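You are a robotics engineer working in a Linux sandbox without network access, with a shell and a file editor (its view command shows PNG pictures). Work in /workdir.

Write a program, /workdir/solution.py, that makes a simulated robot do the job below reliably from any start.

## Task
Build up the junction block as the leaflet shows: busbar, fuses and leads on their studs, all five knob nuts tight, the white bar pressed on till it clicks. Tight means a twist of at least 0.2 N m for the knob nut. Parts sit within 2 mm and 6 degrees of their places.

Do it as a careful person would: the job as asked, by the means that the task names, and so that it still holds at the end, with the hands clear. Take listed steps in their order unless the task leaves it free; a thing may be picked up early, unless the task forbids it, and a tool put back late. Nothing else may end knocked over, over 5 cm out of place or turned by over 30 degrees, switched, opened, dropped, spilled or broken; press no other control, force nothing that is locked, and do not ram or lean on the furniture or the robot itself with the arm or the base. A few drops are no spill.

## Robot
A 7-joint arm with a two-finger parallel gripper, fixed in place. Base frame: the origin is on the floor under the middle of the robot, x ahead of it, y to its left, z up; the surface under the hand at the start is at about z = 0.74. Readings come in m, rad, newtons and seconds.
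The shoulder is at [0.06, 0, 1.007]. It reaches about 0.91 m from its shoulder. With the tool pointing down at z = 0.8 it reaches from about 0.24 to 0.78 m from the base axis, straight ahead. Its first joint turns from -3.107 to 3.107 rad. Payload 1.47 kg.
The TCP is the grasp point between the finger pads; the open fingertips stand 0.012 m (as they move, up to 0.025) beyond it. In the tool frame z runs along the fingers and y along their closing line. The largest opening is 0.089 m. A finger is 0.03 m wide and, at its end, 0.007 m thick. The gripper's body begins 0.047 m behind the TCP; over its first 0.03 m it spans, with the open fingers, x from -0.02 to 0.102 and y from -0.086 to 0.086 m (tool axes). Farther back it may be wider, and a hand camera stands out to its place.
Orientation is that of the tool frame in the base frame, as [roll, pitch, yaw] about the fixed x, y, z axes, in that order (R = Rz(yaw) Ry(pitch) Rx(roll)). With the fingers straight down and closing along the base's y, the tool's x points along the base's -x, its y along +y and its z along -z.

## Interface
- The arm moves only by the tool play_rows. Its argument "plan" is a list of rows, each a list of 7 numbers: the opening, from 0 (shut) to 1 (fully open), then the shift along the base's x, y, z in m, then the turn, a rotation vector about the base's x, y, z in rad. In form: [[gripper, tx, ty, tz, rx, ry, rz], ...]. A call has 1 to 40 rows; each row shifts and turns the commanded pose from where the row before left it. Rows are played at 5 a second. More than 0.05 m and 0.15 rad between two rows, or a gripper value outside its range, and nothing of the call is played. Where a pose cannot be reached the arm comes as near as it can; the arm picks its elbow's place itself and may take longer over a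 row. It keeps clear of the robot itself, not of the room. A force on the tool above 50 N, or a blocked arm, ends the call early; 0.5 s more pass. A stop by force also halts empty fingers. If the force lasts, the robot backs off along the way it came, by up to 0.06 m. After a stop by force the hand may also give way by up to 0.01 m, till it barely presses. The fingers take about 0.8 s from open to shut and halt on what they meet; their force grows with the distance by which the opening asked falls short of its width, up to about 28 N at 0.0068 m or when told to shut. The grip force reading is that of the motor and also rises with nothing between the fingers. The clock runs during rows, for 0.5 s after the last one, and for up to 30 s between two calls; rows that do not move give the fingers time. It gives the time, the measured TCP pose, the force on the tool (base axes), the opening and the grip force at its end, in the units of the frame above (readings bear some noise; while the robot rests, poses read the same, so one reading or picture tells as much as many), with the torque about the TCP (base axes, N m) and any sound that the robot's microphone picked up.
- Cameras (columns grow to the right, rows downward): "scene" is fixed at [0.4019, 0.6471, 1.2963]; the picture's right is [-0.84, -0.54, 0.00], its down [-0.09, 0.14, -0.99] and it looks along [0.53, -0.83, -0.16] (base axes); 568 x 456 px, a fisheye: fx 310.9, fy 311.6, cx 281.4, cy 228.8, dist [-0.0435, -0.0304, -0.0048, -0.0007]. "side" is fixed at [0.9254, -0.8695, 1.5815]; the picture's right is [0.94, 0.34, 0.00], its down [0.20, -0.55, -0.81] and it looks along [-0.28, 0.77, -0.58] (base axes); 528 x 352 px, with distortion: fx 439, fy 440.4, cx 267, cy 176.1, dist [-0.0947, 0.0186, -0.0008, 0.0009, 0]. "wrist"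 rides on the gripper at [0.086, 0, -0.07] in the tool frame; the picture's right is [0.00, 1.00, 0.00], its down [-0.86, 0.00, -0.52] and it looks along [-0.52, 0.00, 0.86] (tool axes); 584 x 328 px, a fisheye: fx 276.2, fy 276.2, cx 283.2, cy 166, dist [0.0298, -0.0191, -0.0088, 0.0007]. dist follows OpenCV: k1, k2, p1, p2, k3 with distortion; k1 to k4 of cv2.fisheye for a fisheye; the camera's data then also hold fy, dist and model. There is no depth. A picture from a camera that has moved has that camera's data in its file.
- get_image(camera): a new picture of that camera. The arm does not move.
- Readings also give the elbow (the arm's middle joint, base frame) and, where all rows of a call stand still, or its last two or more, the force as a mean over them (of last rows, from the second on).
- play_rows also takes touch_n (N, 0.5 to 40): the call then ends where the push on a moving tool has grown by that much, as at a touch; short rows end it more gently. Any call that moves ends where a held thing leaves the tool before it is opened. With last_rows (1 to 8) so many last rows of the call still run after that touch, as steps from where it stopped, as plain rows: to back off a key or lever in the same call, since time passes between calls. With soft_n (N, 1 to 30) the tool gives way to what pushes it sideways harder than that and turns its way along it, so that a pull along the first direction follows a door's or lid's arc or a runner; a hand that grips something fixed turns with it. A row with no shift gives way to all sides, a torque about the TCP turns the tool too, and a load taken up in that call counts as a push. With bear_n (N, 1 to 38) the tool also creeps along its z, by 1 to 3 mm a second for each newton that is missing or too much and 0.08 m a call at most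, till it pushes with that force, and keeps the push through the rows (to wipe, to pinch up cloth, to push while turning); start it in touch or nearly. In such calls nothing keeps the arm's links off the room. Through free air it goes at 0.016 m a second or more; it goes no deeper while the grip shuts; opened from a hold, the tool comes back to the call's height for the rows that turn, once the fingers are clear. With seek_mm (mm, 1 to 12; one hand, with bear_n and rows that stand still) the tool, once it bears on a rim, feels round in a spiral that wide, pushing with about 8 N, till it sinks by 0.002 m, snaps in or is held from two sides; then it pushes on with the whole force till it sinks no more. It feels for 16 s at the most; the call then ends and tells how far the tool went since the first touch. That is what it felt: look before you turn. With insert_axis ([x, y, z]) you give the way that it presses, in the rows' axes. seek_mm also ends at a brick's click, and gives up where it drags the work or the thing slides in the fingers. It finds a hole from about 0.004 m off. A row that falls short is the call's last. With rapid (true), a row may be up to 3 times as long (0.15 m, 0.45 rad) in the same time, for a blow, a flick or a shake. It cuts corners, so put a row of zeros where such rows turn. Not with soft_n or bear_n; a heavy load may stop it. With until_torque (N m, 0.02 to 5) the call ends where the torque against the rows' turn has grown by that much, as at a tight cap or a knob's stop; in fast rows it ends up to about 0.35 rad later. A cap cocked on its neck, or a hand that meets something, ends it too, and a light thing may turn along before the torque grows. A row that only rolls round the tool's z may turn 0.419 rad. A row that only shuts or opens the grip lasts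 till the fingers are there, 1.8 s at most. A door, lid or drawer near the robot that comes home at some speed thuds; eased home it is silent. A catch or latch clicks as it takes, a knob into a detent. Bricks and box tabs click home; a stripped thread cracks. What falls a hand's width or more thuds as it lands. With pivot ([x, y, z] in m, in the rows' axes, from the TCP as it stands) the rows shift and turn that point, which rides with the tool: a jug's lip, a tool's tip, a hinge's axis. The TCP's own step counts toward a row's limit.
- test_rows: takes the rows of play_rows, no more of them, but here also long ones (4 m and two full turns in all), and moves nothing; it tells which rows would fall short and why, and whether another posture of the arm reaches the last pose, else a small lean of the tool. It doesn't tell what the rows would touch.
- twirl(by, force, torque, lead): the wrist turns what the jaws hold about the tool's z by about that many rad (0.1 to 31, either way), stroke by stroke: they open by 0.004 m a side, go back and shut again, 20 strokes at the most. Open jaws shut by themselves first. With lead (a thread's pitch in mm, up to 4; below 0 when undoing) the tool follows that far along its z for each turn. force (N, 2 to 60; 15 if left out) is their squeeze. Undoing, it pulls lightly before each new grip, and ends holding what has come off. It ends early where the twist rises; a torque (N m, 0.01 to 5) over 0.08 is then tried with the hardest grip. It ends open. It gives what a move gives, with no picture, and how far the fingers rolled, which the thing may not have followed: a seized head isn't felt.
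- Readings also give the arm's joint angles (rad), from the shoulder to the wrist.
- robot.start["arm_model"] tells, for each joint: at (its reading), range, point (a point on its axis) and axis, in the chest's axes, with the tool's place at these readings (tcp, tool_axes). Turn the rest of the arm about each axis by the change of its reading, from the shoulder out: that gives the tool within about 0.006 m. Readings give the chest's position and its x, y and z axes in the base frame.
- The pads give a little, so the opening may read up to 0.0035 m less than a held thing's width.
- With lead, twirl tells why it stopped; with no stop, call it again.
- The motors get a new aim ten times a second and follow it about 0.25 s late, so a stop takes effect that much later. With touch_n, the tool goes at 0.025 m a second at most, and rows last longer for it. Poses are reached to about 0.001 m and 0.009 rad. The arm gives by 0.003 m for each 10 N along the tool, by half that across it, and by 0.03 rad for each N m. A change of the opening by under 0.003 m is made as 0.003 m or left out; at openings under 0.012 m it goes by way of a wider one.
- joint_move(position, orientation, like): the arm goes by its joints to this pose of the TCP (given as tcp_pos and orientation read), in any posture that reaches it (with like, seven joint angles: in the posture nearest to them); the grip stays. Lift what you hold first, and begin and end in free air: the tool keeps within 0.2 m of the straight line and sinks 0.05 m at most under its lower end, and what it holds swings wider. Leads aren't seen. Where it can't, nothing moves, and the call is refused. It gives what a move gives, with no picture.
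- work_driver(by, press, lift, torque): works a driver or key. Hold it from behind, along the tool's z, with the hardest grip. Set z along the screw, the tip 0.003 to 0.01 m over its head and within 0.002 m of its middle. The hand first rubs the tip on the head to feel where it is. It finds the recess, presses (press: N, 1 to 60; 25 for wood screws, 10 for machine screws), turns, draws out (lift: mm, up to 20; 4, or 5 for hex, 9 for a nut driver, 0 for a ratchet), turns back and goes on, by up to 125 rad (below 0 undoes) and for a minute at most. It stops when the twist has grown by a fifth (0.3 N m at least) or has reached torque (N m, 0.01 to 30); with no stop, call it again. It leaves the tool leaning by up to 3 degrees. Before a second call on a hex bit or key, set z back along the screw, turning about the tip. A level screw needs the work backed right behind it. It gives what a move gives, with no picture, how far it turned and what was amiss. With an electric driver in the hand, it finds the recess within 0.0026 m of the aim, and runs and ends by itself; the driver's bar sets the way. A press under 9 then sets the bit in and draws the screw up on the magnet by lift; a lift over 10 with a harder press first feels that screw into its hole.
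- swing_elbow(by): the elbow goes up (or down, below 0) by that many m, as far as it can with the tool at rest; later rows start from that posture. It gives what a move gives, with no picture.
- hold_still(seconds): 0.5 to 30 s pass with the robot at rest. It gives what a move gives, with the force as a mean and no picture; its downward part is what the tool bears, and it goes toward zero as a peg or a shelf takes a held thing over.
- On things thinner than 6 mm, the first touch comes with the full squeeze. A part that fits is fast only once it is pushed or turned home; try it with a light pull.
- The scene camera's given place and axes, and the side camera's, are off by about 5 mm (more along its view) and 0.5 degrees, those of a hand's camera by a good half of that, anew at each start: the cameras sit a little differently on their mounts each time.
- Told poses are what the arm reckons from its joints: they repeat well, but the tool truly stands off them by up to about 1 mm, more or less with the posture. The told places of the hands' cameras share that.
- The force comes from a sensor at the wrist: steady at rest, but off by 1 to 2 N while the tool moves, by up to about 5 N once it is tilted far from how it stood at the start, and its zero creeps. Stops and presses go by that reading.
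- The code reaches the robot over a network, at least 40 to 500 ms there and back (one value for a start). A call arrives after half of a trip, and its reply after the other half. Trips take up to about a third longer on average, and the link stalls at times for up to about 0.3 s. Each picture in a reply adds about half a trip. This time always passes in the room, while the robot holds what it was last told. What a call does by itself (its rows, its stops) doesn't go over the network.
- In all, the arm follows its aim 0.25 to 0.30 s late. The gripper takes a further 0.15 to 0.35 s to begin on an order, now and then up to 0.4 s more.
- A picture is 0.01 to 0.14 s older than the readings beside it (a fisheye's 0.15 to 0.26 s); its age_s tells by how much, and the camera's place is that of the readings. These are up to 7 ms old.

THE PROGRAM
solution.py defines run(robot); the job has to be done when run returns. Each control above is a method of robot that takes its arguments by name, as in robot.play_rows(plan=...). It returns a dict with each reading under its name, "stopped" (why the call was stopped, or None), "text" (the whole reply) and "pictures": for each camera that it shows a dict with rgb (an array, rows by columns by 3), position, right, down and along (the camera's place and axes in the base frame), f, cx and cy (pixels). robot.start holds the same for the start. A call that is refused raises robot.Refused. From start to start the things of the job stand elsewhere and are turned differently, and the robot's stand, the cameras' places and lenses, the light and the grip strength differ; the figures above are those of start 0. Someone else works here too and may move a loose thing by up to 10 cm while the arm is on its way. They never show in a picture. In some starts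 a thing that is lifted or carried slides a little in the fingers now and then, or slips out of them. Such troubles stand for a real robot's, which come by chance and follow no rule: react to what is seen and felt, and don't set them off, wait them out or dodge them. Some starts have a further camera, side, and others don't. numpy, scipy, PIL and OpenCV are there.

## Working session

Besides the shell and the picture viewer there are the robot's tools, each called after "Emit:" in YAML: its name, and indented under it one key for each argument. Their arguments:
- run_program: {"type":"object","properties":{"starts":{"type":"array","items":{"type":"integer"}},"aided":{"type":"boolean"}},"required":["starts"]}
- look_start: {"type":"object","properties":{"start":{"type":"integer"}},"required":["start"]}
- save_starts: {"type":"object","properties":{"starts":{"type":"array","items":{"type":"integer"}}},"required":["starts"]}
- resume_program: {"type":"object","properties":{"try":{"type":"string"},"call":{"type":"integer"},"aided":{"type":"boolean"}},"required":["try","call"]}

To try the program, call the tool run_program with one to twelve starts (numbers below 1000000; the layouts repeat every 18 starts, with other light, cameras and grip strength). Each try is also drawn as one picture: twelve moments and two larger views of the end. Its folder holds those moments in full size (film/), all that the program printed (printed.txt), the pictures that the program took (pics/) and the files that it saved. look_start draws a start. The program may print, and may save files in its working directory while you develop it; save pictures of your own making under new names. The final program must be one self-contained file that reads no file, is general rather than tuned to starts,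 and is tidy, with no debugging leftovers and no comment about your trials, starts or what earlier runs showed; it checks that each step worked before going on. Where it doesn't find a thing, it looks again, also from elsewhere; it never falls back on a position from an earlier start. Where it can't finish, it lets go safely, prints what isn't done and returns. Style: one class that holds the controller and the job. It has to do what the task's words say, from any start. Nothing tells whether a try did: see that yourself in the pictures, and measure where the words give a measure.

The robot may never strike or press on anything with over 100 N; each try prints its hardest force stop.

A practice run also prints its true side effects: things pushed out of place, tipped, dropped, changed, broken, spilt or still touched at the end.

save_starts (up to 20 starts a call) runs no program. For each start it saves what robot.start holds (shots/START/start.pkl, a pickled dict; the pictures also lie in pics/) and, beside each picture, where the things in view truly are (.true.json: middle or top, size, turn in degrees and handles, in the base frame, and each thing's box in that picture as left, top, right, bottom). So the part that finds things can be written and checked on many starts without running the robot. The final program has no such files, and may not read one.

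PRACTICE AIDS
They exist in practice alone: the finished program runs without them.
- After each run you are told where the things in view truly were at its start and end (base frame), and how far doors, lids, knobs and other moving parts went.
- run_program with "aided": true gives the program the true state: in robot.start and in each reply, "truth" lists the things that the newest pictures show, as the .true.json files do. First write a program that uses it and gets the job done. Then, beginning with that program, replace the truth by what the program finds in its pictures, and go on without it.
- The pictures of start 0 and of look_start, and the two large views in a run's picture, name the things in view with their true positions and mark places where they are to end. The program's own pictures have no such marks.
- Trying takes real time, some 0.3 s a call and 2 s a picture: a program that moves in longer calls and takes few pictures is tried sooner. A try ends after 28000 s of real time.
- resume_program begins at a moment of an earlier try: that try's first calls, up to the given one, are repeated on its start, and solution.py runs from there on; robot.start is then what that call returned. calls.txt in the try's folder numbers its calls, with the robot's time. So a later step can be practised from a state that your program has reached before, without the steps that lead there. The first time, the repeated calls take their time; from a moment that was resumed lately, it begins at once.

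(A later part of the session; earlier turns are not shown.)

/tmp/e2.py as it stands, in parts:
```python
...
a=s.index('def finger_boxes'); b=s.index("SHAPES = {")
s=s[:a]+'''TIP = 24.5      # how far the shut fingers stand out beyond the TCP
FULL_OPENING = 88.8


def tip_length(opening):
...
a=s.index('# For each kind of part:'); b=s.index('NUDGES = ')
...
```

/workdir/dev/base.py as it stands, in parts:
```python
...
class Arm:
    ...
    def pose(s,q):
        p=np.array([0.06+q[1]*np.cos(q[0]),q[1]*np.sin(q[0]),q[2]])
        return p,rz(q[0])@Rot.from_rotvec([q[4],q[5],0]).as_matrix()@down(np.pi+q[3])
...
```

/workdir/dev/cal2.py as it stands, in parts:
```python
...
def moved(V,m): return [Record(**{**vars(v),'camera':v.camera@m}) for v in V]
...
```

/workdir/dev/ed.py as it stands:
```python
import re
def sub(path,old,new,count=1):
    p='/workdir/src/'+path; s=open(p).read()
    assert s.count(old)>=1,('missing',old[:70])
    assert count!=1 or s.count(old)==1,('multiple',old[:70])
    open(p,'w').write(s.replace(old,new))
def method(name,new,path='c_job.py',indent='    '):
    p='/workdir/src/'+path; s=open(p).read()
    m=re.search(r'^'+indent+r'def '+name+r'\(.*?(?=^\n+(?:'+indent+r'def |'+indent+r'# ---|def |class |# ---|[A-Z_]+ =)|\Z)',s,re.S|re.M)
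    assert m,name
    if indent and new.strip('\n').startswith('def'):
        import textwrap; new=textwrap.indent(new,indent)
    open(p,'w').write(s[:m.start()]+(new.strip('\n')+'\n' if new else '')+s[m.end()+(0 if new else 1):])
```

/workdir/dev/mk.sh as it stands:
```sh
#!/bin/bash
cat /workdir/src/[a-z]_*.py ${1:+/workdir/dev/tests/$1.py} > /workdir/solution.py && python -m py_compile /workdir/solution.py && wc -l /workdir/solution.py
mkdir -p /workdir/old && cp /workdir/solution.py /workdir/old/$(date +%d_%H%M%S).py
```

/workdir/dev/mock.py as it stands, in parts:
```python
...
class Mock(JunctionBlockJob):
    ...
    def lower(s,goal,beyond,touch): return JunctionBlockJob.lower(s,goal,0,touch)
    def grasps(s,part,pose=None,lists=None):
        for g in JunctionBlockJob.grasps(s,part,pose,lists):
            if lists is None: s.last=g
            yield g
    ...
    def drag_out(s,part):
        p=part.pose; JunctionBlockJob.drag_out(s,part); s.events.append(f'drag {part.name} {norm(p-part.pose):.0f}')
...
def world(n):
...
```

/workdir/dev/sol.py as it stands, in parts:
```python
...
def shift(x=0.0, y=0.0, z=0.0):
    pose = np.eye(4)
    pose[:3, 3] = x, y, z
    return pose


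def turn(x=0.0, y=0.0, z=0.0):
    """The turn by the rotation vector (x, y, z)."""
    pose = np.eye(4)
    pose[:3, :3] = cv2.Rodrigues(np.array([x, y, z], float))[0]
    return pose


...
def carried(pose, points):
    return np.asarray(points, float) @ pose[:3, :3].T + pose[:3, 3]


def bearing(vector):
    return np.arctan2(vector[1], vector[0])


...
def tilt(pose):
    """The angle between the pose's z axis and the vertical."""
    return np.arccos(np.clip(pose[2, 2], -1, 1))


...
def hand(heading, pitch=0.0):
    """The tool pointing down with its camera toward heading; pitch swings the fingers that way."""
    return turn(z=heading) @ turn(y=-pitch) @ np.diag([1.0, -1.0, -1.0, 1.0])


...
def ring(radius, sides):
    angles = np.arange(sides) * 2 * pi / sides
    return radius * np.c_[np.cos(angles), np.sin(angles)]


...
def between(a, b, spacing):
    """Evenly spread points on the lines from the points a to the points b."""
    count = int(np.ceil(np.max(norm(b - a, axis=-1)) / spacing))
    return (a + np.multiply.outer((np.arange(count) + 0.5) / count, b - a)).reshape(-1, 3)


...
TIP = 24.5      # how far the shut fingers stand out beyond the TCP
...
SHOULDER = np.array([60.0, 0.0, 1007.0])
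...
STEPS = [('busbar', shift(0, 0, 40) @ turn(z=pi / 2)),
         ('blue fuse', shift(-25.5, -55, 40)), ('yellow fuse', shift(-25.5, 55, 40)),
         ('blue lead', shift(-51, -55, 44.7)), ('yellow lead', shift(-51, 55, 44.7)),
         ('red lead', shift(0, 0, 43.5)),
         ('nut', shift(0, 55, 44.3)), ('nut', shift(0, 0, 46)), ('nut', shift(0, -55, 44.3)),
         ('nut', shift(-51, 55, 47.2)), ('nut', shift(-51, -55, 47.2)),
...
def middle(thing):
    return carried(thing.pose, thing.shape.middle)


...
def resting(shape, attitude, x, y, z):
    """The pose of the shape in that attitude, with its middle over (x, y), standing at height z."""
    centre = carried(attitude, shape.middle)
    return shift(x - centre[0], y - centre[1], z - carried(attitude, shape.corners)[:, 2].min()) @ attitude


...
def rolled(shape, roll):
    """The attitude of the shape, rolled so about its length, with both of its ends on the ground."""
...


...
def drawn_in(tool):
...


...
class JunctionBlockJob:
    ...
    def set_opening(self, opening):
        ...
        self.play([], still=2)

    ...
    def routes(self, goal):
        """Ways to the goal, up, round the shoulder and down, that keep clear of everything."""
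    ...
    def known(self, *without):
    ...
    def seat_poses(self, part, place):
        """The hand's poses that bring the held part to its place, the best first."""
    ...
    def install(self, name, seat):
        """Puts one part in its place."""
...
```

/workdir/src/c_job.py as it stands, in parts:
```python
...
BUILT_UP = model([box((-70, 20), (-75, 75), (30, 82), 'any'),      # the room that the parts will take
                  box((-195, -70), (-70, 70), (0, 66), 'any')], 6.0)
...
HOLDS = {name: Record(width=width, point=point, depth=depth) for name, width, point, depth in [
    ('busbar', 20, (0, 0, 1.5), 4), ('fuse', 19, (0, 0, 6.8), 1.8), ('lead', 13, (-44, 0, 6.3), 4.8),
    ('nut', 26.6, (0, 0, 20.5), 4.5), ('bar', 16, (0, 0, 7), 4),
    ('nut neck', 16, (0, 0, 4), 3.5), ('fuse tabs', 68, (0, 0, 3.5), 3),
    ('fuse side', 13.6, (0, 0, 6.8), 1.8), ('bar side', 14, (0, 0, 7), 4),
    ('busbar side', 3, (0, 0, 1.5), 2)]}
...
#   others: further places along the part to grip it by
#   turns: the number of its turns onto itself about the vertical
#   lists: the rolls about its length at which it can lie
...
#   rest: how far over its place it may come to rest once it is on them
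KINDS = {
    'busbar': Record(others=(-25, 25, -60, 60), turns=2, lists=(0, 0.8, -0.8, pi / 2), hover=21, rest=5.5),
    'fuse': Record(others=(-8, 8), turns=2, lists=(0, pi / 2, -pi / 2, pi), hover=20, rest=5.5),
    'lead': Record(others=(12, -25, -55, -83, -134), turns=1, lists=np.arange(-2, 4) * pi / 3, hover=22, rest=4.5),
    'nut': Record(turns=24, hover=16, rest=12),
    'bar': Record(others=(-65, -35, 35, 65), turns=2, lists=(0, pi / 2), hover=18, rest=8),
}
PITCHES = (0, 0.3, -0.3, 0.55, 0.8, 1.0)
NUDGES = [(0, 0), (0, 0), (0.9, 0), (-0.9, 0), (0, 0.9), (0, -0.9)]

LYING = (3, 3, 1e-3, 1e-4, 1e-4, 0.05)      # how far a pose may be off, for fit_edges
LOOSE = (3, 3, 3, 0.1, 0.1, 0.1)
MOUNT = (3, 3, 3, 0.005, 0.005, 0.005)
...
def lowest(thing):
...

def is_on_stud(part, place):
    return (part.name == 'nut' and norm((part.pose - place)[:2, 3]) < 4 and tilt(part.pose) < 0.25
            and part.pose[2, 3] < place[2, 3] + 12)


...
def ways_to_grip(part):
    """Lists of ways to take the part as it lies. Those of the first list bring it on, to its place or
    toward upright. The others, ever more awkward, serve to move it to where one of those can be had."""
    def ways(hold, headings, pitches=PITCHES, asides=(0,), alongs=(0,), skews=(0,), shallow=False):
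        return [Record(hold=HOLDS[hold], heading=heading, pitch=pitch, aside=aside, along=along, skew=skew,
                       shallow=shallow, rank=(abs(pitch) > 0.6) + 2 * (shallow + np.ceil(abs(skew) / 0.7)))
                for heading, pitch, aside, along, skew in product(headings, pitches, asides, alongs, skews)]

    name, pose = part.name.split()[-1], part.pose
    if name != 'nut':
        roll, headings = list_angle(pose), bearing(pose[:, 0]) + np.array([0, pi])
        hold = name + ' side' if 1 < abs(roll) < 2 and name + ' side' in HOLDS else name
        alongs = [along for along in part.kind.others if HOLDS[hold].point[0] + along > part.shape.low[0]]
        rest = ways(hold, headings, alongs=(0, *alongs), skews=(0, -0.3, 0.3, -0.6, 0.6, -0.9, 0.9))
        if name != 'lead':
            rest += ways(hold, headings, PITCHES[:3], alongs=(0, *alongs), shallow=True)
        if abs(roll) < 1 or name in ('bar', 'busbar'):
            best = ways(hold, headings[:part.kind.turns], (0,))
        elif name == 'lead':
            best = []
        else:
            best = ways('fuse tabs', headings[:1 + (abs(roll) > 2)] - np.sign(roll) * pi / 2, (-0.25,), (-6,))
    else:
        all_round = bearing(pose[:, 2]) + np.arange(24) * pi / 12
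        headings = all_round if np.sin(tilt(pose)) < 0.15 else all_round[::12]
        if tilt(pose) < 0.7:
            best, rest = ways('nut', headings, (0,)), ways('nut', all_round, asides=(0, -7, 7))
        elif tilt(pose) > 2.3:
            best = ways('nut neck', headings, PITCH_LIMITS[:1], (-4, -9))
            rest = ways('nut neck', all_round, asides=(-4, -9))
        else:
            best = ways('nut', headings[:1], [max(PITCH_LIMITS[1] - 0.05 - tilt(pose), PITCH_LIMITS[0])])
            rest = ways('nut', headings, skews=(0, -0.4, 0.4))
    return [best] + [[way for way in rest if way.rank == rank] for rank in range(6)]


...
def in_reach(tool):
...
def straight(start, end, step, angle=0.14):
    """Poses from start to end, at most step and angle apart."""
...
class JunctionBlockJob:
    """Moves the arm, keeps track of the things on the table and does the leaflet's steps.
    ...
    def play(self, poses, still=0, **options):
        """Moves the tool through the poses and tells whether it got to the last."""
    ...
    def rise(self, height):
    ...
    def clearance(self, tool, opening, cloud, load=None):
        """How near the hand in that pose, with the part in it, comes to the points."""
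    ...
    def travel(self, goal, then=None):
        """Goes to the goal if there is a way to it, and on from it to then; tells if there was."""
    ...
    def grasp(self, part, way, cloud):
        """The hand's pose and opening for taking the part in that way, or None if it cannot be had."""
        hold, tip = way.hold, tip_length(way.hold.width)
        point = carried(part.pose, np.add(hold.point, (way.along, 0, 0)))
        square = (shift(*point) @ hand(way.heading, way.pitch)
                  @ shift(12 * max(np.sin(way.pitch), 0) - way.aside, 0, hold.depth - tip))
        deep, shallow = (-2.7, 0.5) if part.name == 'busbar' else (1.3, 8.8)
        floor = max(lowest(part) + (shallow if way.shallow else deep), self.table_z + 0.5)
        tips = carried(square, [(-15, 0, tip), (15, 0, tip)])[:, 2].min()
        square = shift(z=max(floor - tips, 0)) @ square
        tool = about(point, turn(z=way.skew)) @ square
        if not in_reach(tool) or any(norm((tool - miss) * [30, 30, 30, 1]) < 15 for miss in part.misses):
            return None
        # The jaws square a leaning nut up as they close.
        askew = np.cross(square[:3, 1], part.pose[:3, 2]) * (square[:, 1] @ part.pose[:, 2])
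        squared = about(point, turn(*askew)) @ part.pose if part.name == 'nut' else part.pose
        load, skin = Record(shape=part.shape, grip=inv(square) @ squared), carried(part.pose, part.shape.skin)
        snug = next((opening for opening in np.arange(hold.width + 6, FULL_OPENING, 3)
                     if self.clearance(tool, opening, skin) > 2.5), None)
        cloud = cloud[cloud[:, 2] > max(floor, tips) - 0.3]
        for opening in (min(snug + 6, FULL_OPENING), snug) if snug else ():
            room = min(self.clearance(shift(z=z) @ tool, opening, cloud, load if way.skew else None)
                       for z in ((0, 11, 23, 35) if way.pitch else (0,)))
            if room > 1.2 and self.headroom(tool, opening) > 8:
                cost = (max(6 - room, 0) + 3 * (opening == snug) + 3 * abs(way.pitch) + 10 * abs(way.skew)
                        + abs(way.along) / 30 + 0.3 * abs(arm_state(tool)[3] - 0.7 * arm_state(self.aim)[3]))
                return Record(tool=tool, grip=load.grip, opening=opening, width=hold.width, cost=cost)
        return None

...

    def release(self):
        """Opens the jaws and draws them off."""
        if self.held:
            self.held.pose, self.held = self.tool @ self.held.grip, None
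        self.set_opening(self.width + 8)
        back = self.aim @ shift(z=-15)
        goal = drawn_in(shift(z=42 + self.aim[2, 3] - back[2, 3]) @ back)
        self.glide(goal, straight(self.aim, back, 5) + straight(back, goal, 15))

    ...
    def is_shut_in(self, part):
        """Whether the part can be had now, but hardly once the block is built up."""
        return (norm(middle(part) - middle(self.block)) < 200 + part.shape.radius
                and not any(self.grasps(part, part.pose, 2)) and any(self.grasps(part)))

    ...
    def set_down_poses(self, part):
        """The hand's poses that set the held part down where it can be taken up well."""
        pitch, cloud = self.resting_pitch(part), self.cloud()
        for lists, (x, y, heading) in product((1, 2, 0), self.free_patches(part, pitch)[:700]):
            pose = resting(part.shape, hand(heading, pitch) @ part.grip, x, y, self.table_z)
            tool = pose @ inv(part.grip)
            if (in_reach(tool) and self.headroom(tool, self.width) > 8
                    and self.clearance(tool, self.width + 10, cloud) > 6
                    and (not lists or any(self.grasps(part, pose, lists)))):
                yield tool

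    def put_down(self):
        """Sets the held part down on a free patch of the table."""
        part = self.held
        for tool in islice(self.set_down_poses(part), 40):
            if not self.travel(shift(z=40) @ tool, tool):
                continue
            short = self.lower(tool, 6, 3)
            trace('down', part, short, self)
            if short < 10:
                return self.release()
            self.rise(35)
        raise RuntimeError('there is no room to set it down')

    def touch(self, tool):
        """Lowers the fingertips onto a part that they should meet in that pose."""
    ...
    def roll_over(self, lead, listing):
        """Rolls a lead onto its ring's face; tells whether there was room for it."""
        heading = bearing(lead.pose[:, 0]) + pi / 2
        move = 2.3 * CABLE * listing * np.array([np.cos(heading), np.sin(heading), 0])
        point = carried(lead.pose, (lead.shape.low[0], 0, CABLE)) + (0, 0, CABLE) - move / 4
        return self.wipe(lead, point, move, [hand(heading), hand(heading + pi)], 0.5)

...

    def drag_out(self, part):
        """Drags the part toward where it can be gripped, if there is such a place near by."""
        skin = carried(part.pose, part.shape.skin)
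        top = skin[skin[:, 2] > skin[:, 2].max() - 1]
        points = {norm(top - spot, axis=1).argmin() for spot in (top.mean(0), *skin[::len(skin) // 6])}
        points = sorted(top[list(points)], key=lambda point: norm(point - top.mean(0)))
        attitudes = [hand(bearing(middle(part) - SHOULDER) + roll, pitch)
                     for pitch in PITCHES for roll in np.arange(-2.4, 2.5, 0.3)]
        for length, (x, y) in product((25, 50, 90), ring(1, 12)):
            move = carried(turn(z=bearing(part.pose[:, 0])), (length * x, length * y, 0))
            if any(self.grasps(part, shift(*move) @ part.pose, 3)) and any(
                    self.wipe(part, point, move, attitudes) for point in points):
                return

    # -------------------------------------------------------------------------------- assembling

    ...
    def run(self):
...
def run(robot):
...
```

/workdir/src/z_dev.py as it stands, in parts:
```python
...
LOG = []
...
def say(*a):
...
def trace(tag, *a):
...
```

View /workdir/v/a.png

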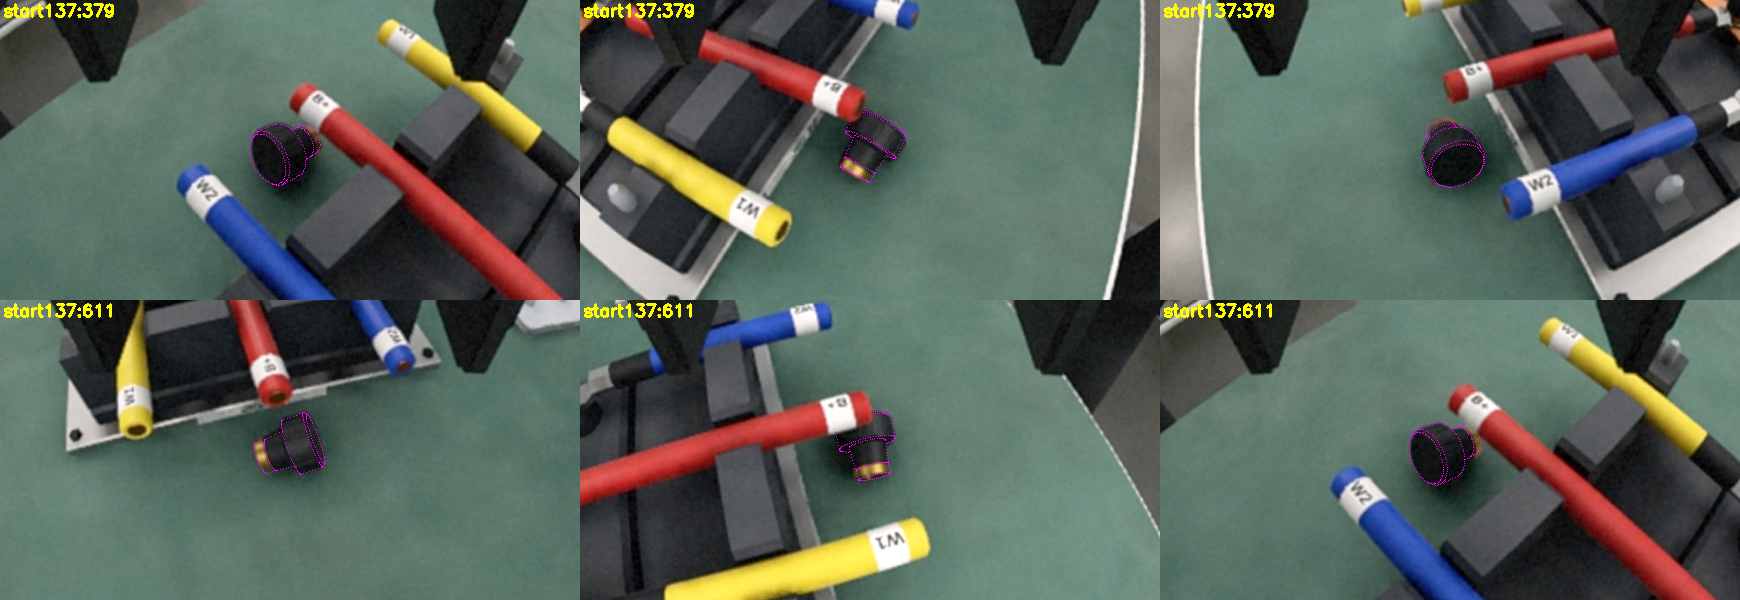

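```bash
cd /workdir; sed -n 70,120p dev/mock.py; cat dev/rain.py | head -40
```

```text
            s.rise(35); s.held=None; s.width=0; s.scatter(part,True); raise RuntimeError('dropped')
    def scatter(s,part,tumble):
        cloud=s.cloud(part)
        for k in range(200):
            c=middle(part)[:2]+s.rng.uniform(-70,70,2)
            if part.name=='nut': att=turn(y=s.rng.choice([0,pi,1.23]))
            else: att=turn(x=s.rng.choice(part.kind.lists) if tumble else 0)
            pose=resting(part.shape,turn(z=s.rng.uniform(0,2*pi))@att,*c,740)
            sk=carried(pose,part.shape.skin)[::5]
            from scipy.spatial import cKDTree
            if cKDTree(cloud[:,:2]).query(sk[:,:2])[0].min()>2 and norm(c-SHOULDER[:2])<840 and (abs(carried(inv(s.table.pose),sk))[:,:2]<s.table.shape.high[:2]).all(): part.pose=pose; return
    def release(s):
        part=s.held; JunctionBlockJob.release(s)
        if part and lowest(part)<745:
            p=part.pose; c=middle(part)
            if part.name=='nut':
                t=tilt(p); t=0 if t<.55 else pi if t>2.4 else 1.23; att=turn(z=bearing(p[:,2]))@turn(y=t)
            else:
                l=list_angle(p); L=np.array(tuple(part.kind.lists)+((-pi/2,pi) if part.name=='bar' else ())); l=L[abs(wrapped(L-l)).argmin()]
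                att=turn(z=bearing(p[:,0]))@turn(x=l if part.name!='bar' else l%pi)
            part.pose=resting(part.shape,att,*c[:2],740)
def world(n):
    table,things=pickle.load(open(f'/workdir/v/world{n+18}.pkl','rb'))
    if n==16: things.append(Record(name='nut',shape=SHAPES['nut'],pose=shift(578,361,748)))
    if n==5:
        for t in truths(n+18):
            c=np.array(t['centre'])*1e3
            if t['name']=='knob nut' and min(norm(middle(x)-c) for x in things if x.name=='nut')>25: things.append(Record(name='nut',shape=SHAPES['nut'],pose=shift(*c[:2],740)))
    for t in truths(n+18):
        if t['name']=='knob nut':
            c=np.array(t['centre'])*1e3; th=min((x for x in things if x.name=='nut'),key=lambda x:norm(middle(x)-c))
            th.pose=resting(SHAPES['nut'],turn(z=1.+n)@turn(y=np.radians(t['tilt'])),*c[:2],740+(8 if c[2]>759 else 0))
    b=[t for t in things if t.name=='block'][0]
    if n==5: b.pose=shift(745.3,149.7,740)
    if n==3: b.pose=shift(598,-456,740)@turn(z=-pi/4)
    if n==4:
        R=load_run('035_start94')['state']; b.pose=R['block'].pose; things=[t for t in things if t.name!='leaflet']+[Record(name=t.name,shape=t.shape,pose=t.pose) for t in R['things'] if t.name=='leaflet']
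    return table,things
if __name__=='__main__':
    drop=float(sys.argv[1])
    for n in map(int,sys.argv[2:]):
        J=Mock(*world(n%18),np.random.default_rng(n),drop); out=[]; sol.print=lambda *a:out.append(' '.join(a)); t=time.time()
        J.take_stock=lambda:None
        J.run()
        import collections
        print(n,'OK' if not J.to_do else 'FAIL','picks',J.picks,J.near,dict(collections.Counter([o for o in out if 'built' not in o and 'dropped' not in o]+J.events)),'%.0fs'%(time.time()-t),flush=True)
        if J.to_do: pickle.dump((J.table,J.things),open(f'/workdir/v/fail{n}.pkl','wb'))
import sys; sys.path.insert(0,'/workdir/dev')
from lib import *
sol.trace=lambda *a:None
def samples(on_block=True):
    for d in sorted(glob.glob('/workdir/runs/047*')):
        R=load_run(os.path.basename(d))
        for k,S in enumerate(pickle.load(open(d+'/samples.pkl','rb'))):
            J=job_of(R); shapes={t.name:t.shape for t in J.things}; clut=[t for t in J.things if t.name=='clutter']
            J.things=[J.block]+clut
            for n,p,done in S['things']:
                if n not in('block','clutter'): J.add(n,shapes[n],p).done=done
            part=J.add('nut',SHAPES['nut'],S['guess'].copy()); part.setbacks=1
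            a,b,c=S['calls']; im=lambda a,b:[run_view(R,i+1) for i in range(a,b) if R['log'][i][0]=='get_image']
            true=np.array(S['truth']['centre'])*1e3; l=carried(inv(J.block.pose),true)
            if on_block is None or (l[2]>25)==on_block:
                yield Record(name=f'{d[-3:]}.{k}',J=J,part=part,near=im(a,b),over=im(b,c),true=true,local=l.round(),tilt=S['truth']['tilt'])
```

```bash
cd /workdir; cat > dev/cover.py <<'E'
"""How often does a part that lands round the block have a grasp or a drag?  cover.py NAME COUNT LAYOUTS..."""
import sys; sys.path.insert(0,'/workdir/dev')
from mock import *
def scene(n,name,rng):
    J=Mock(*world(n%18),rng); k=[i for i,(s,_) in enumerate(STEPS) if s==name][0]+(int(rng.integers(5)) if name=='nut' else 0)
    for s,seat in STEPS[:k]:
        t=next(t for t in J.things if t.name==s and not t.done); t.pose,t.done=J.block.pose@seat,True
    J.to_do=list(STEPS[k:]); part=next(t for t in J.things if t.name==name and not t.done); part.setbacks=1
    cloud=J.cloud(part); solids=[t for t in J.known(part)]
    while True:
        l=rng.uniform((-215,-165),(90,165)); c=carried(J.block.pose,(*l,0))[:2]
        if name=='nut': att=turn(y=rng.choice([0,pi,1.23,1.23,1.23]))
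        else: att=rolled(part.shape,rng.choice(part.kind.lists) if name!='busbar' else 0)
        z=740+(7.6 if -153<l[0]<32 and abs(l[1])<107 else 0)+(13 if -128<l[0]<-73 and abs(l[1])<88 else 0)+(22.4 if -73<l[0]<22 and abs(l[1])<88 else 0)
        part.pose=resting(part.shape,turn(z=rng.uniform(0,2*pi))@att,*c,z); sk=carried(part.pose,part.shape.skin)
        if cKDTree(cloud[cloud[:,2]>z+.5]).query(sk)[0].min()>2.2 and (abs(carried(inv(J.table.pose),sk))[:,:2]<J.table.shape.high[:2]).all() and not any(
            ((carried(inv(t.pose),sk[sk[:,2]>z+.5])@s.planes[:,:3].T+s.planes[:,3]).max(1)<0).any() for t in solids for s in t.shape.solids if s.material): return J,part,l,z
def outcome(J,part):
    for step in range(3):
        for g in J.grasps(part):
            J.opening=g.opening
            if any(islice(J.routes(shift(z=35)@g.tool),1)): return 'grasp' if not step else 'drag%d'%step
        p=part.pose; J.drag_out(part)
        if p is part.pose: return 'NONE'
    return 'LOOP'
if __name__=='__main__':
    name=sys.argv[1].replace('_',' '); C=Counter()
    for n in map(int,sys.argv[3:]):
        for k in range(int(sys.argv[2])):
            J,part,l,z=scene(n,name,np.random.default_rng([n,k])); t=time.process_time(); p=inv(J.block.pose)@part.pose; r=norm(middle(part)[:2]-SHOULDER[:2])
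            o=outcome(J,part); C[o,round(z-740)]+=1; t=time.process_time()-t
            if o not in('grasp','drag1') or t>20: print(n,k,o,l.round(),round(z-740),'tilt %.0f yaw %.0f radius %.0f %.0fs'%(np.degrees(tilt(p)),np.degrees(bearing(p[:,2] if name=='nut' else p[:,0])),r,t),flush=True)
    print(sorted(C.items()))
E
export OMP_NUM_THREADS=1; (timeout 570 python dev/cover.py nut 16 0 1 2 3 4 5 6 7 8 > /tmp/m0.txt 2>&1 & timeout 570 python dev/cover.py nut 16 9 10 11 12 13 14 15 16 17 > /tmp/m1.txt 2>&1; wait); cat /tmp/m0.txt /tmp/m1.txt | cut -c1-220
```

```text
0 3 NONE [ 47. -59.] 0 tilt 70 yaw 69 radius 704 11s
0 5 drag1 [-173.   37.] 0 tilt 180 yaw 7 radius 464 99s
1 3 drag1 [-173.  -15.] 0 tilt 0 yaw 85 radius 406 134s
3 14 NONE [-173.   12.] 0 tilt 70 yaw -173 radius 534 26s
5 5 NONE [48. 41.] 0 tilt 70 yaw -79 radius 758 2s
5 15 NONE [71. 87.] 0 tilt 70 yaw -77 radius 792 1s
6 0 NONE [86. 44.] 0 tilt 70 yaw 119 radius 623 10s
7 7 drag1 [-179.  -16.] 0 tilt 0 yaw 167 radius 444 110s
11 2 NONE [-94.  31.] 21 tilt 70 yaw 146 radius 562 12s
11 6 drag1 [-169.  -81.] 0 tilt 0 yaw 17 radius 452 22s
13 3 drag1 [-110.  -75.] 21 tilt 180 yaw 60 radius 522 34s
13 4 NONE [-95. -19.] 21 tilt 70 yaw -131 radius 557 8s
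13 7 NONE [ 72. 102.] 0 tilt 70 yaw 125 radius 761 2s
13 9 NONE [-171.  -61.] 0 tilt 180 yaw 60 radius 471 162s
14 0 NONE [-73.  24.] 30 tilt 70 yaw -91 radius 494 7s
14 2 NONE [-92. -39.] 21 tilt 70 yaw 103 radius 445 10s
14 14 NONE [-71.  33.] 30 tilt 70 yaw -76 radius 501 9s
16 7 NONE [-167.  -67.] 0 tilt 70 yaw 95 radius 444 23s
```

```bash
cd /workdir; python - <<'E'
import sys; sys.path.insert(0,'/workdir/dev')
from ed import *
sub('c_job.py',"""    ('nut neck', 16, (0, 0, 4), 3.5), ('fuse tabs'""","""    ('nut neck', 16, (0, 0, 4), 3.5), ('nut ends', 27.5, (0, 0, 13.7), 4.5), ('fuse tabs'""")
sub('c_job.py',"""            rest = ways('nut', headings, skews=(0, -0.4, 0.4))
""","""            rest = (ways('nut', headings, skews=(0, -0.4, 0.4, -0.75, 0.75))
                    + ways('nut ends', headings + pi / 2, asides=(0, -9, 9), skews=(0, -0.4, 0.4)))
""")
sub('c_job.py',"""        askew = np.cross(square[:3, 1], part.pose[:3, 2]) * (square[:, 1] @ part.pose[:, 2])
""","""        across = square[:, 1] @ part.pose[:, 2]
        askew = np.cross(square[:3, 1], part.pose[:3, 2]) * across * (1 if abs(across) < 0.7 else -1)
""")
s=open('/workdir/dev/cover.py').read()
s=s.replace("""    for n in map(int,sys.argv[3:]):
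        for k in range(int(sys.argv[2])):
""","""    for a in sys.argv[3:]:
        n=int(a.split('.')[0])
        for k in ([int(a.split('.')[1])] if '.' in a else range(int(sys.argv[2]))):
""").replace("if o not in('grasp','drag1') or t>20:","if o not in('grasp','drag1') or t>20 or '.' in a:")
open('/workdir/dev/cover.py','w').write(s)
E
export OMP_NUM_THREADS=1; (timeout 570 python dev/cover.py nut 16 0.3 3.14 5.5 5.15 6.0 11.2 > /tmp/m0.txt 2>&1 & timeout 570 python dev/cover.py nut 16 13.4 13.7 14.0 14.2 14.14 16.7 > /tmp/m1.txt 2>&1; wait); cat /tmp/m0.txt /tmp/m1.txt | cut -c1-220; timeout 200 python dev/t71.py 059_start137:379 | tail -1
```

```text
0 3 grasp [ 47. -59.] 0 tilt 70 yaw 69 radius 704 1s
3 14 NONE [-173.   12.] 0 tilt 70 yaw -173 radius 534 56s
5 5 grasp [48. 41.] 0 tilt 70 yaw -79 radius 758 1s
5 15 grasp [71. 87.] 0 tilt 70 yaw -77 radius 792 1s
6 0 grasp [86. 44.] 0 tilt 70 yaw 119 radius 623 1s
11 2 NONE [-94.  31.] 21 tilt 70 yaw 146 radius 562 27s
[(('NONE', 0), 1), (('NONE', 21), 1), (('grasp', 0), 4)]
13 4 NONE [-95. -19.] 21 tilt 70 yaw -131 radius 557 35s
13 7 grasp [ 72. 102.] 0 tilt 70 yaw 125 radius 761 0s
14 0 NONE [-73.  24.] 30 tilt 70 yaw -91 radius 494 24s
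14 2 NONE [-92. -39.] 21 tilt 70 yaw 103 radius 445 21s
14 14 NONE [-71.  33.] 30 tilt 70 yaw -76 radius 501 19s
16 7 grasp [-167.  -67.] 0 tilt 70 yaw 95 radius 444 1s
[(('NONE', 21), 2), (('NONE', 30), 2), (('grasp', 0), 2)]
[(('block', 0), 1), (('red lead', 1), 2), (('block', 1), 12), (('ok', 1), 15), (('blue lead', 1), 3), (('block', 2), 10), (('ok', 2), 6), (('red lead', 3), 6), (('block', 3), 24), (('ok', 3), 4), (('blue lead', 3), 9), (('yellow lead', 3), 9), (('reach/own', 3), 12), (('block', 4), 14), (('yellow lead', 4), 2), (('blue lead', 4), 4), (('red lead', 4), 6), (('reach/own', 4), 6), (('reach/own', 5), 4), (('red lead', 5), 5), (('block', 5), 4), (('blue lead', 5), 3), (('reach/own', 6), 2), (('red lead', 6), 2), (('blue lead', 6), 2), (('block', 6), 2)]
```

```bash
cd /workdir; python - <<'E'
import sys; sys.path.insert(0,'/workdir/dev')
from ed import *
sub('c_job.py',"""(ways('nut', headings, skews=(0, -0.4, 0.4, -0.75, 0.75))""","""(ways('nut', headings, asides=(0, -10, 10), skews=(0, -0.4, 0.4, -0.75, 0.75))""")
sub('c_job.py',"""def is_on_stud(""",'''def moved(thing, pose):
    return Record(**{**vars(thing), 'pose': pose})


def is_on_stud(''')
method('grasps','''
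def grasps(self, part, lists=None, later=False):
    """The grasps on the part that are in reach and clear, the best first, from so many of the
    lists of ways; with later, those that will still be had while the block is built up."""
    cloud = self.cloud(part)
    if later:
        cloud = np.vstack([cloud, carried(self.block.pose, BUILT_UP.skin)])
    cloud = cloud[norm(cloud[:, :2] - middle(part)[:2], axis=1) < 420]
    for ways in ways_to_grip(part)[:lists]:
        yield from sorted(filter(None, (self.grasp(part, way, cloud) for way in ways)),
                          key=lambda grasp: grasp.cost)
''')
sub('c_job.py',"not any(self.grasps(part, part.pose, 2))","not any(self.grasps(part, 2, later=True))")
sub('c_job.py',"any(self.grasps(part, pose, lists))","any(self.grasps(moved(part, pose), lists, later=True))")
sub('c_job.py',"""    def release(self):""",'''    def lift(self, part):
        """Lifts the held part, after drawing it out from under anything that hangs over it."""
        cloud, skin = self.cloud(), carried(self.aim @ part.grip, part.shape.skin)
        cloud = cloud[cloud[:, 2] > skin[:, 2].min() + 2]
        tree = cKDTree(cloud)

        def is_clear(x, y):
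            moves = [*between(np.array([0, 0, 3]), np.array([x, y, 3]), 4), *((x, y, z) for z in range(8, 40, 5))]
            return all(tree.query(skin + move, distance_upper_bound=2)[0].min() > 2
                       and self.clearance(shift(*move) @ self.aim, self.width, cloud) > 1 for move in moves)

        if not is_clear(0, 0):
            for x, y in islice((aside for aside in (*ring(14, 12), *ring(28, 12)) if is_clear(*aside)), 1):
                up = shift(z=3) @ self.aim
                self.play([up, *straight(up, shift(x, y) @ up, 5)])
                trace('aside', x, y, self)
        self.rise(35)

    def release(self):''')
sub('c_job.py',"""            self.rise(35)
            if part.name != name or""","""            self.lift(part)
            if part.name != name or""")
method('wipe','''
def touch_poses(self, part, points, attitudes):
    """The hand's poses that set the shut fingertips on the part and are clear of all else."""
    cloud = self.cloud(part)
    tools = (shift(*point) @ attitude @ shift(15 * np.sign(attitude[2, 0].round(2)), 0, -TIP)
             for attitude in attitudes for point in points)
    return [tool for tool in tools if in_reach(tool)
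            and all(self.clearance(shift(z=z) @ tool, 0, cloud) > 2 for z in (0, 10, 20, 30))]

def wipe(self, part, tools, move, follows=1.0):
    """Sets the fingertips on the part in one of the poses and draws them along, so that it follows
    by that share of the move; tells whether there was room for it."""
    cloud, skin = self.cloud(part), carried(part.pose, part.shape.skin)
    gaps = cKDTree(cloud[cloud[:, 2] > lowest(part) + 2]).query(
        skin + np.linspace(0, follows, 6)[:, None, None] * move, distance_upper_bound=6)[0].min(1)
    if gaps.min() < min(gaps[0] - 0.5, 5):
        return False
    tools = (tool for tool in tools if in_reach(shift(*move) @ tool) and all(
        self.clearance(shift(*share * move) @ tool, 0, cloud) > 2 for share in (1, 0.66, 0.33)))
    self.opening = 0
    for tool in islice(tools, 6):
        if self.travel(shift(z=30) @ tool, tool):
            self.touch(tool)
            self.play(straight(self.aim, shift(*move) @ self.aim, 1.5), still=2, bear_n=6)
            trace('wiped', (self.tool - tool)[:3, 3], self)
            self.aim, part.pose = self.tool, shift(*follows * move) @ part.pose
            self.rise(35)
            return True
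    return False
''')
sub('c_job.py',"""        return self.wipe(lead, point, move, [hand(heading), hand(heading + pi)], 0.5)""",
"""        return self.wipe(lead, self.touch_poses(lead, [point], [hand(heading), hand(heading + pi)]), move, 0.5)""")
method('drag_out','''
def drag_out(self, part):
    """Drags the part toward where it can be gripped, if there is such a place near by."""
    skin = carried(part.pose, part.shape.skin)
    top = skin[skin[:, 2] > skin[:, 2].max() - 1]
    points = {norm(top - spot, axis=1).argmin() for spot in (top.mean(0), *skin[::len(skin) // 6])}
    points = sorted(top[list(points)], key=lambda point: norm(point - top.mean(0)))
    attitudes = [hand(bearing(middle(part) - SHOULDER) + roll, pitch)
                 for pitch in PITCHES for roll in np.arange(-2.4, 2.5, 0.3)]
    tools = [tool for point in points for tool in self.touch_poses(part, [point], attitudes)]
    for length, (x, y) in product((25, 50, 90, 12) if tools else (), ring(1, 12)):
        move = carried(turn(z=bearing(part.pose[:, 0])), (length * x, length * y, 0))
        if any(self.grasps(moved(part, shift(*move) @ part.pose), 3)) and self.wipe(part, tools, move):
            return
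''')
sub('c_job.py','''    def touch_poses(self, part, points, attitudes):
        """The hand's poses that set the shut fingertips on the part and are clear of all else."""''','''    def touch_poses(self, part, point, attitudes):
        """The hand's poses that set the shut fingertips on a point of the part, clear of all else."""''')
sub('c_job.py',"for attitude in attitudes for point in points)","for attitude in attitudes)")
sub('c_job.py',"self.touch_poses(lead, [point], ","self.touch_poses(lead, point, ")
sub('c_job.py',"self.touch_poses(part, [point], ","self.touch_poses(part, point, ")
s=open('/workdir/dev/mock.py').read()
s=s.replace("""    def grasps(s,part,pose=None,lists=None):
        for g in JunctionBlockJob.grasps(s,part,pose,lists):""","""    def grasps(s,part,lists=None,later=False):
        for g in JunctionBlockJob.grasps(s,part,lists,later):""")
open('/workdir/dev/mock.py','w').write(s)
E
export OMP_NUM_THREADS=1; (timeout 570 python dev/cover.py nut 16 0.5 1.3 3.14 7.7 11.2 11.6 > /tmp/m0.txt 2>&1 & timeout 570 python dev/cover.py nut 16 13.3 13.4 13.9 14.0 14.2 14.14  > /tmp/m1.txt 2>&1; wait); cat /tmp/m0.txt /tmp/m1.txt | cut -c1-220
```

```text
0 5 drag1 [-173.   37.] 0 tilt 180 yaw 7 radius 464 34s
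1 3 drag1 [-173.  -15.] 0 tilt 0 yaw 85 radius 406 108s
3 14 NONE [-173.   12.] 0 tilt 70 yaw -173 radius 534 11s
7 7 drag1 [-179.  -16.] 0 tilt 0 yaw 167 radius 444 68s
11 2 NONE [-94.  31.] 21 tilt 70 yaw 146 radius 562 53s
11 6 drag1 [-169.  -81.] 0 tilt 0 yaw 17 radius 452 30s
[(('NONE', 0), 1), (('NONE', 21), 1), (('drag1', 0), 4)]
13 3 drag1 [-110.  -75.] 21 tilt 180 yaw 60 radius 522 33s
13 4 NONE [-95. -19.] 21 tilt 70 yaw -131 radius 557 64s
13 9 NONE [-171.  -61.] 0 tilt 180 yaw 60 radius 471 7s
14 0 grasp [-73.  24.] 30 tilt 70 yaw -91 radius 494 1s
14 2 NONE [-92. -39.] 21 tilt 70 yaw 103 radius 445 56s
14 14 grasp [-71.  33.] 30 tilt 70 yaw -76 radius 501 2s
[(('NONE', 0), 1), (('NONE', 21), 2), (('drag1', 21), 1), (('grasp', 30), 2)]
```

```bash
cd /workdir; python - <<'E'
import sys; sys.path.insert(0,'/workdir/dev')
from ed import *
sub('c_job.py',"""    def ways(hold, headings, pitches=PITCHES, asides=(0,), alongs=(0,), skews=(0,), shallow=False):
        return [Record(hold=HOLDS[hold], heading=heading, pitch=pitch, aside=aside, along=along, skew=skew,
                       shallow=shallow, rank=(abs(pitch) > 0.6) + 2 * (shallow + np.ceil(abs(skew) / 0.7)))
                for heading, pitch, aside, along, skew in product(headings, pitches, asides, alongs, skews)]
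""","""    def ways(hold, headings, pitches=PITCHES, asides=(0,), alongs=(0,), skews=(0,), floors=floors[:1]):
        return [Record(hold=HOLDS[hold], heading=heading, pitch=pitch, aside=aside, along=along,
                       skew=skew, floor=floor,
                       rank=(abs(pitch) > 0.6) + 2 * (np.ceil(abs(skew) / 0.7) + (floor > floors[0])))
                for heading, pitch, aside, along, skew, floor
                in product(headings, pitches, asides, alongs, skews, floors)]
""")
sub('c_job.py',"""
    name, pose = part.name.split()[-1], part.pose
    if name != 'nut':""","""
    if name != 'nut':""")
sub('c_job.py',"""    def ways(hold,""","""    name, pose, floors = part.name.split()[-1], part.pose, part.kind.floors

    def ways(hold,""")
sub('c_job.py',"""        rest = ways(hold, headings, alongs=(0, *alongs), skews=(0, -0.3, 0.3, -0.6, 0.6, -0.9, 0.9))
        if name != 'lead':
            rest += ways(hold, headings, PITCHES[:3], alongs=(0, *alongs), shallow=True)
""","""        rest = ways(hold, headings, alongs=(0, *alongs), skews=SKEWS, floors=floors)
""")
sub('c_job.py',"""            rest = (ways('nut', headings, asides=(0, -10, 10), skews=(0, -0.4, 0.4, -0.75, 0.75))
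                    + ways('nut ends', headings + pi / 2, asides=(0, -9, 9), skews=(0, -0.4, 0.4)))
""","""            rest = [way for hold, across in (('nut', 0), ('nut ends', pi / 2)) for way in ways(
                hold, headings + across, asides=(0, -10, 10), skews=SKEWS[:5], floors=floors)]
""")
sub('c_job.py',"for rank in range(6)]","for rank in range(8)]")
sub('c_job.py',"""NUDGES =""","""SKEWS = (0, -0.35, 0.35, -0.65, 0.65, -0.9, 0.9)
NUDGES =""")
sub('c_job.py',"""        deep, shallow = (-2.7, 0.5) if part.name == 'busbar' else (1.3, 8.8)
        floor = max(lowest(part) + (shallow if way.shallow else deep), self.table_z + 0.5)
""","""        floor = max(lowest(part) + way.floor, self.table_z + 0.5)
""")
s=open('/workdir/src/c_job.py').read()
a=s.index("KINDS = {"); b=s.index("PITCHES = (")
s=s[:a]+"""KINDS = {
    'busbar': Record(others=(-25, 25, -60, 60), floors=(-2.7, 0.5), turns=2,
                     lists=(0, 0.8, -0.8, pi / 2), hover=21, rest=5.5),
    'fuse': Record(others=(-8, 8), floors=(1.3, 8.8), turns=2,
                   lists=(0, pi / 2, -pi / 2, pi), hover=20, rest=5.5),
    'lead': Record(others=(12, -25, -55, -83, -134), floors=(1.3,), turns=1,
                   lists=np.arange(-2, 4) * pi / 3, hover=22, rest=4.5),
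    'nut': Record(floors=(1.3, 10.3), turns=24, hover=16, rest=12),
    'bar': Record(others=(-65, -35, 35, 65), floors=(1.3, 8.8), turns=2,
                  lists=(0, pi / 2), hover=18, rest=8),
}
"""+s[b:]
s=s.replace("#   turns: the number","#   floors: how far over its underside the fingertips stay, in a deep and in a shallow grip\n#   turns: the number")
open('/workdir/src/c_job.py','w').write(s)
sub('c_job.py',"""    def wipe(self, part, tools, move, follows=1.0):
        \"\"\"Sets the fingertips on the part in one of the poses and draws them along, so that it follows
        by that share of the move; tells whether there was room for it.\"\"\"
        cloud, skin = self.cloud(part), carried(part.pose, part.shape.skin)
        gaps = cKDTree(cloud[cloud[:, 2] > lowest(part) + 2]).query(
            skin + np.linspace(0, follows, 6)[:, None, None] * move, distance_upper_bound=6)[0].min(1)
        if gaps.min() < min(gaps[0] - 0.5, 5):
            return False
""","""    def can_slide(self, part, move):
        \"\"\"Whether the part has room for that level move.\"\"\"
        cloud, skin = self.cloud(part), carried(part.pose, part.shape.skin)
        gaps = cKDTree(cloud[cloud[:, 2] > lowest(part) + 2]).query(
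            skin + np.linspace(0, 1, 6)[:, None, None] * move, distance_upper_bound=6)[0].min(1)
        return gaps.min() >= min(gaps[0] - 0.5, 4)

    def wipe(self, part, tools, move, follows=1.0):
        \"\"\"Sets the fingertips on the part in one of the poses and draws them along, so that it follows
        by that share of the move; tells whether the hand had room for it.\"\"\"
        cloud = self.cloud(part)
""")
sub('c_job.py',"""        return self.wipe(lead, self.touch_poses(lead, point, [hand(heading), hand(heading + pi)]), move, 0.5)""",
"""        tools = self.touch_poses(lead, point, [hand(heading), hand(heading + pi)])
        return self.can_slide(lead, move / 2) and self.wipe(lead, tools, move, 0.5)""")
sub('c_job.py',"""            if any(self.grasps(moved(part, shift(*move) @ part.pose), 3)) and self.wipe(part, tools, move):
""","""            if (self.can_slide(part, move) and any(self.grasps(moved(part, shift(*move) @ part.pose), 3))
                    and self.wipe(part, tools, move)):
""")
E
export OMP_NUM_THREADS=1; (timeout 570 python dev/cover.py nut 16 0.5 1.3 3.14 7.7 11.2 11.6 > /tmp/m0.txt 2>&1 & timeout 570 python dev/cover.py nut 16 13.3 13.4 13.9 14.0 14.2 14.14  > /tmp/m1.txt 2>&1; wait); cat /tmp/m0.txt /tmp/m1.txt | cut -c1-220
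cat > dev/t79.py <<'E'
import sys; sys.path.insert(0,'/workdir/dev')
from cover import *
import cProfile,pstats
n,k=map(int,sys.argv[2].split('.')); J,part,l,z=scene(n,sys.argv[1].replace('_',' '),np.random.default_rng([n,k]))
cProfile.run('print(outcome(J,part))','/tmp/prof'); pstats.Stats('/tmp/prof').sort_stats('cumtime').print_stats(16)
E
timeout 300 python dev/t79.py nut 7.7 | cut -c1-120 | tail -22
```

```text
0 5 drag1 [-173.   37.] 0 tilt 180 yaw 7 radius 464 19s
1 3 drag1 [-173.  -15.] 0 tilt 0 yaw 85 radius 406 53s
3 14 NONE [-173.   12.] 0 tilt 70 yaw -173 radius 534 17s
7 7 drag1 [-179.  -16.] 0 tilt 0 yaw 167 radius 444 49s
11 2 NONE [-94.  31.] 21 tilt 70 yaw 146 radius 562 20s
11 6 drag1 [-169.  -81.] 0 tilt 0 yaw 17 radius 452 35s
[(('NONE', 0), 1), (('NONE', 21), 1), (('drag1', 0), 4)]
13 3 drag1 [-110.  -75.] 21 tilt 180 yaw 60 radius 522 10s
13 4 NONE [-95. -19.] 21 tilt 70 yaw -131 radius 557 22s
13 9 NONE [-171.  -61.] 0 tilt 180 yaw 60 radius 471 7s
14 0 grasp [-73.  24.] 30 tilt 70 yaw -91 radius 494 1s
14 2 NONE [-92. -39.] 21 tilt 70 yaw 103 radius 445 26s
14 14 grasp [-71.  33.] 30 tilt 70 yaw -76 radius 501 2s
[(('NONE', 0), 1), (('NONE', 21), 2), (('drag1', 21), 1), (('grasp', 30), 2)]
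   Ordered by: cumulative time
   List reduced from 186 to 16 due to restriction <16>

   ncalls  tottime  percall  cumtime  percall filename:lineno(function)
        1    0.000    0.000   48.465   48.465 {built-in method builtins.exec}
        1    0.000    0.000   48.464   48.464 <string>:1(<module>)
        1    0.000    0.000   48.464   48.464 /workdir/dev/cover.py:18(outcome)
    19795    6.313    0.000   45.117    0.002 /workdir/dev/sol.py:810(clearance)
       11    0.000    0.000   44.189    4.017 /workdir/dev/mock.py:46(grasps)
       11    0.008    0.001   44.189    4.017 /workdir/dev/sol.py:1215(grasps)
18378/2175    0.016    0.000   44.156    0.020 {built-in method builtins.sorted}
     2954    0.015    0.000   44.152    0.015 /workdir/dev/sol.py:1223(<genexpr>)
     2928    1.075    0.000   44.137    0.015 /workdir/dev/sol.py:1186(grasp)
        1    0.000    0.000   41.013   41.013 /workdir/dev/mock.py:55(drag_out)
        1    0.001    0.001   41.013   41.013 /workdir/dev/sol.py:1432(drag_out)
27332/11191    0.039    0.000   40.642    0.004 {built-in method builtins.min}
    21059    0.120    0.000   40.622    0.002 /workdir/dev/sol.py:1207(<genexpr>)
 2474/426    0.003    0.000   37.405    0.088 {built-in method builtins.any}
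   158360    0.329    0.000   25.676    0.000 /workdir/dev/sol.py:818(<genexpr>)
   138565   18.233    0.000   25.346    0.000 /workdir/dev/sol.py:713(box_distance)
```

```bash
cd /workdir; export OMP_NUM_THREADS=1; (timeout 570 python dev/cover.py yellow_fuse 6 $(seq 0 17) > /tmp/m0.txt 2>&1 & (timeout 280 python dev/cover.py red_lead 4 $(seq 0 17); timeout 280 python dev/cover.py busbar 3 $(seq 0 17) ) > /tmp/m1.txt 2>&1; wait); cat /tmp/m0.txt; echo; cat /tmp/m1.txt | cut -c1-220
```

```text
[(('drag1', 0), 5), (('drag1', 21), 4), (('grasp', 0), 85), (('grasp', 21), 6), (('grasp', 30), 8)]

[(('grasp', 0), 69), (('grasp', 21), 2), (('grasp', 30), 1)]
1 2 drag1 [ -56. -126.] 0 tilt 0 yaw -0 radius 498 25s
3 1 drag1 [-173.   -1.] 0 tilt 0 yaw -90 radius 533 28s
8 2 drag1 [ -20. -123.] 0 tilt 0 yaw -2 radius 584 22s
15 2 drag1 [-177.   30.] 0 tilt 0 yaw 84 radius 499 25s
[(('drag1', 0), 5), (('grasp', 0), 42), (('grasp', 30), 7)]
```

```bash
cd /workdir; cat > dev/tests/nuts.py <<'E'


def script(J):
    """Practice only: lets nuts fall round the built-up block, each time that one is ready to go on."""
    rng = np.random.default_rng(zlib.crc32(J.robot.start['pictures']['wrist']['rgb'].tobytes()))
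    thread_on, left = J.thread_on, [4]

    def drop(part, place):
        if part.name == 'nut' and left[0] and J.seat_poses(part, place):
            left[0] -= 1
            while True:
                l = rng.uniform((-215, -140), (70, 140))
                if not (-150 < l[0] < -60 and abs(l[1]) < 85) or rng.random() < 0.3: break
            point = carried(J.block.pose, (*l, rng.uniform(128, 140)))
            if J.travel(drawn_in(shift(*point) @ hand(bearing(point - SHOULDER) + rng.uniform(-1, 1)))):
                J.set_opening(45); J.set_opening(0)
                say(f'#{len(LOG)} DROP nut over', l.round())
                raise RuntimeError('dropped (practice)')
        return thread_on(part, place)
    J.thread_on = drop
    J.to_do = J.to_do[:7] + J.to_do[-1:]
    next_part = J.next_part
    J.next_part = lambda name, place: next((t for t in J.things if name == 'nut' == t.name and t.setbacks and not t.done), None) or next_part(name, place)
    J.install = lambda name, seat, install=J.install: persist(install, name, seat, left)
    J.run()


def persist(install, name, seat, left):
    try:
        install(name, seat)
    except RuntimeError as error:
        if 'could not be brought' not in str(error) and 'practice' not in str(error): raise
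        install(name, seat)
E
dev/mk.sh nuts
```

```text
1796 /workdir/solution.py
```

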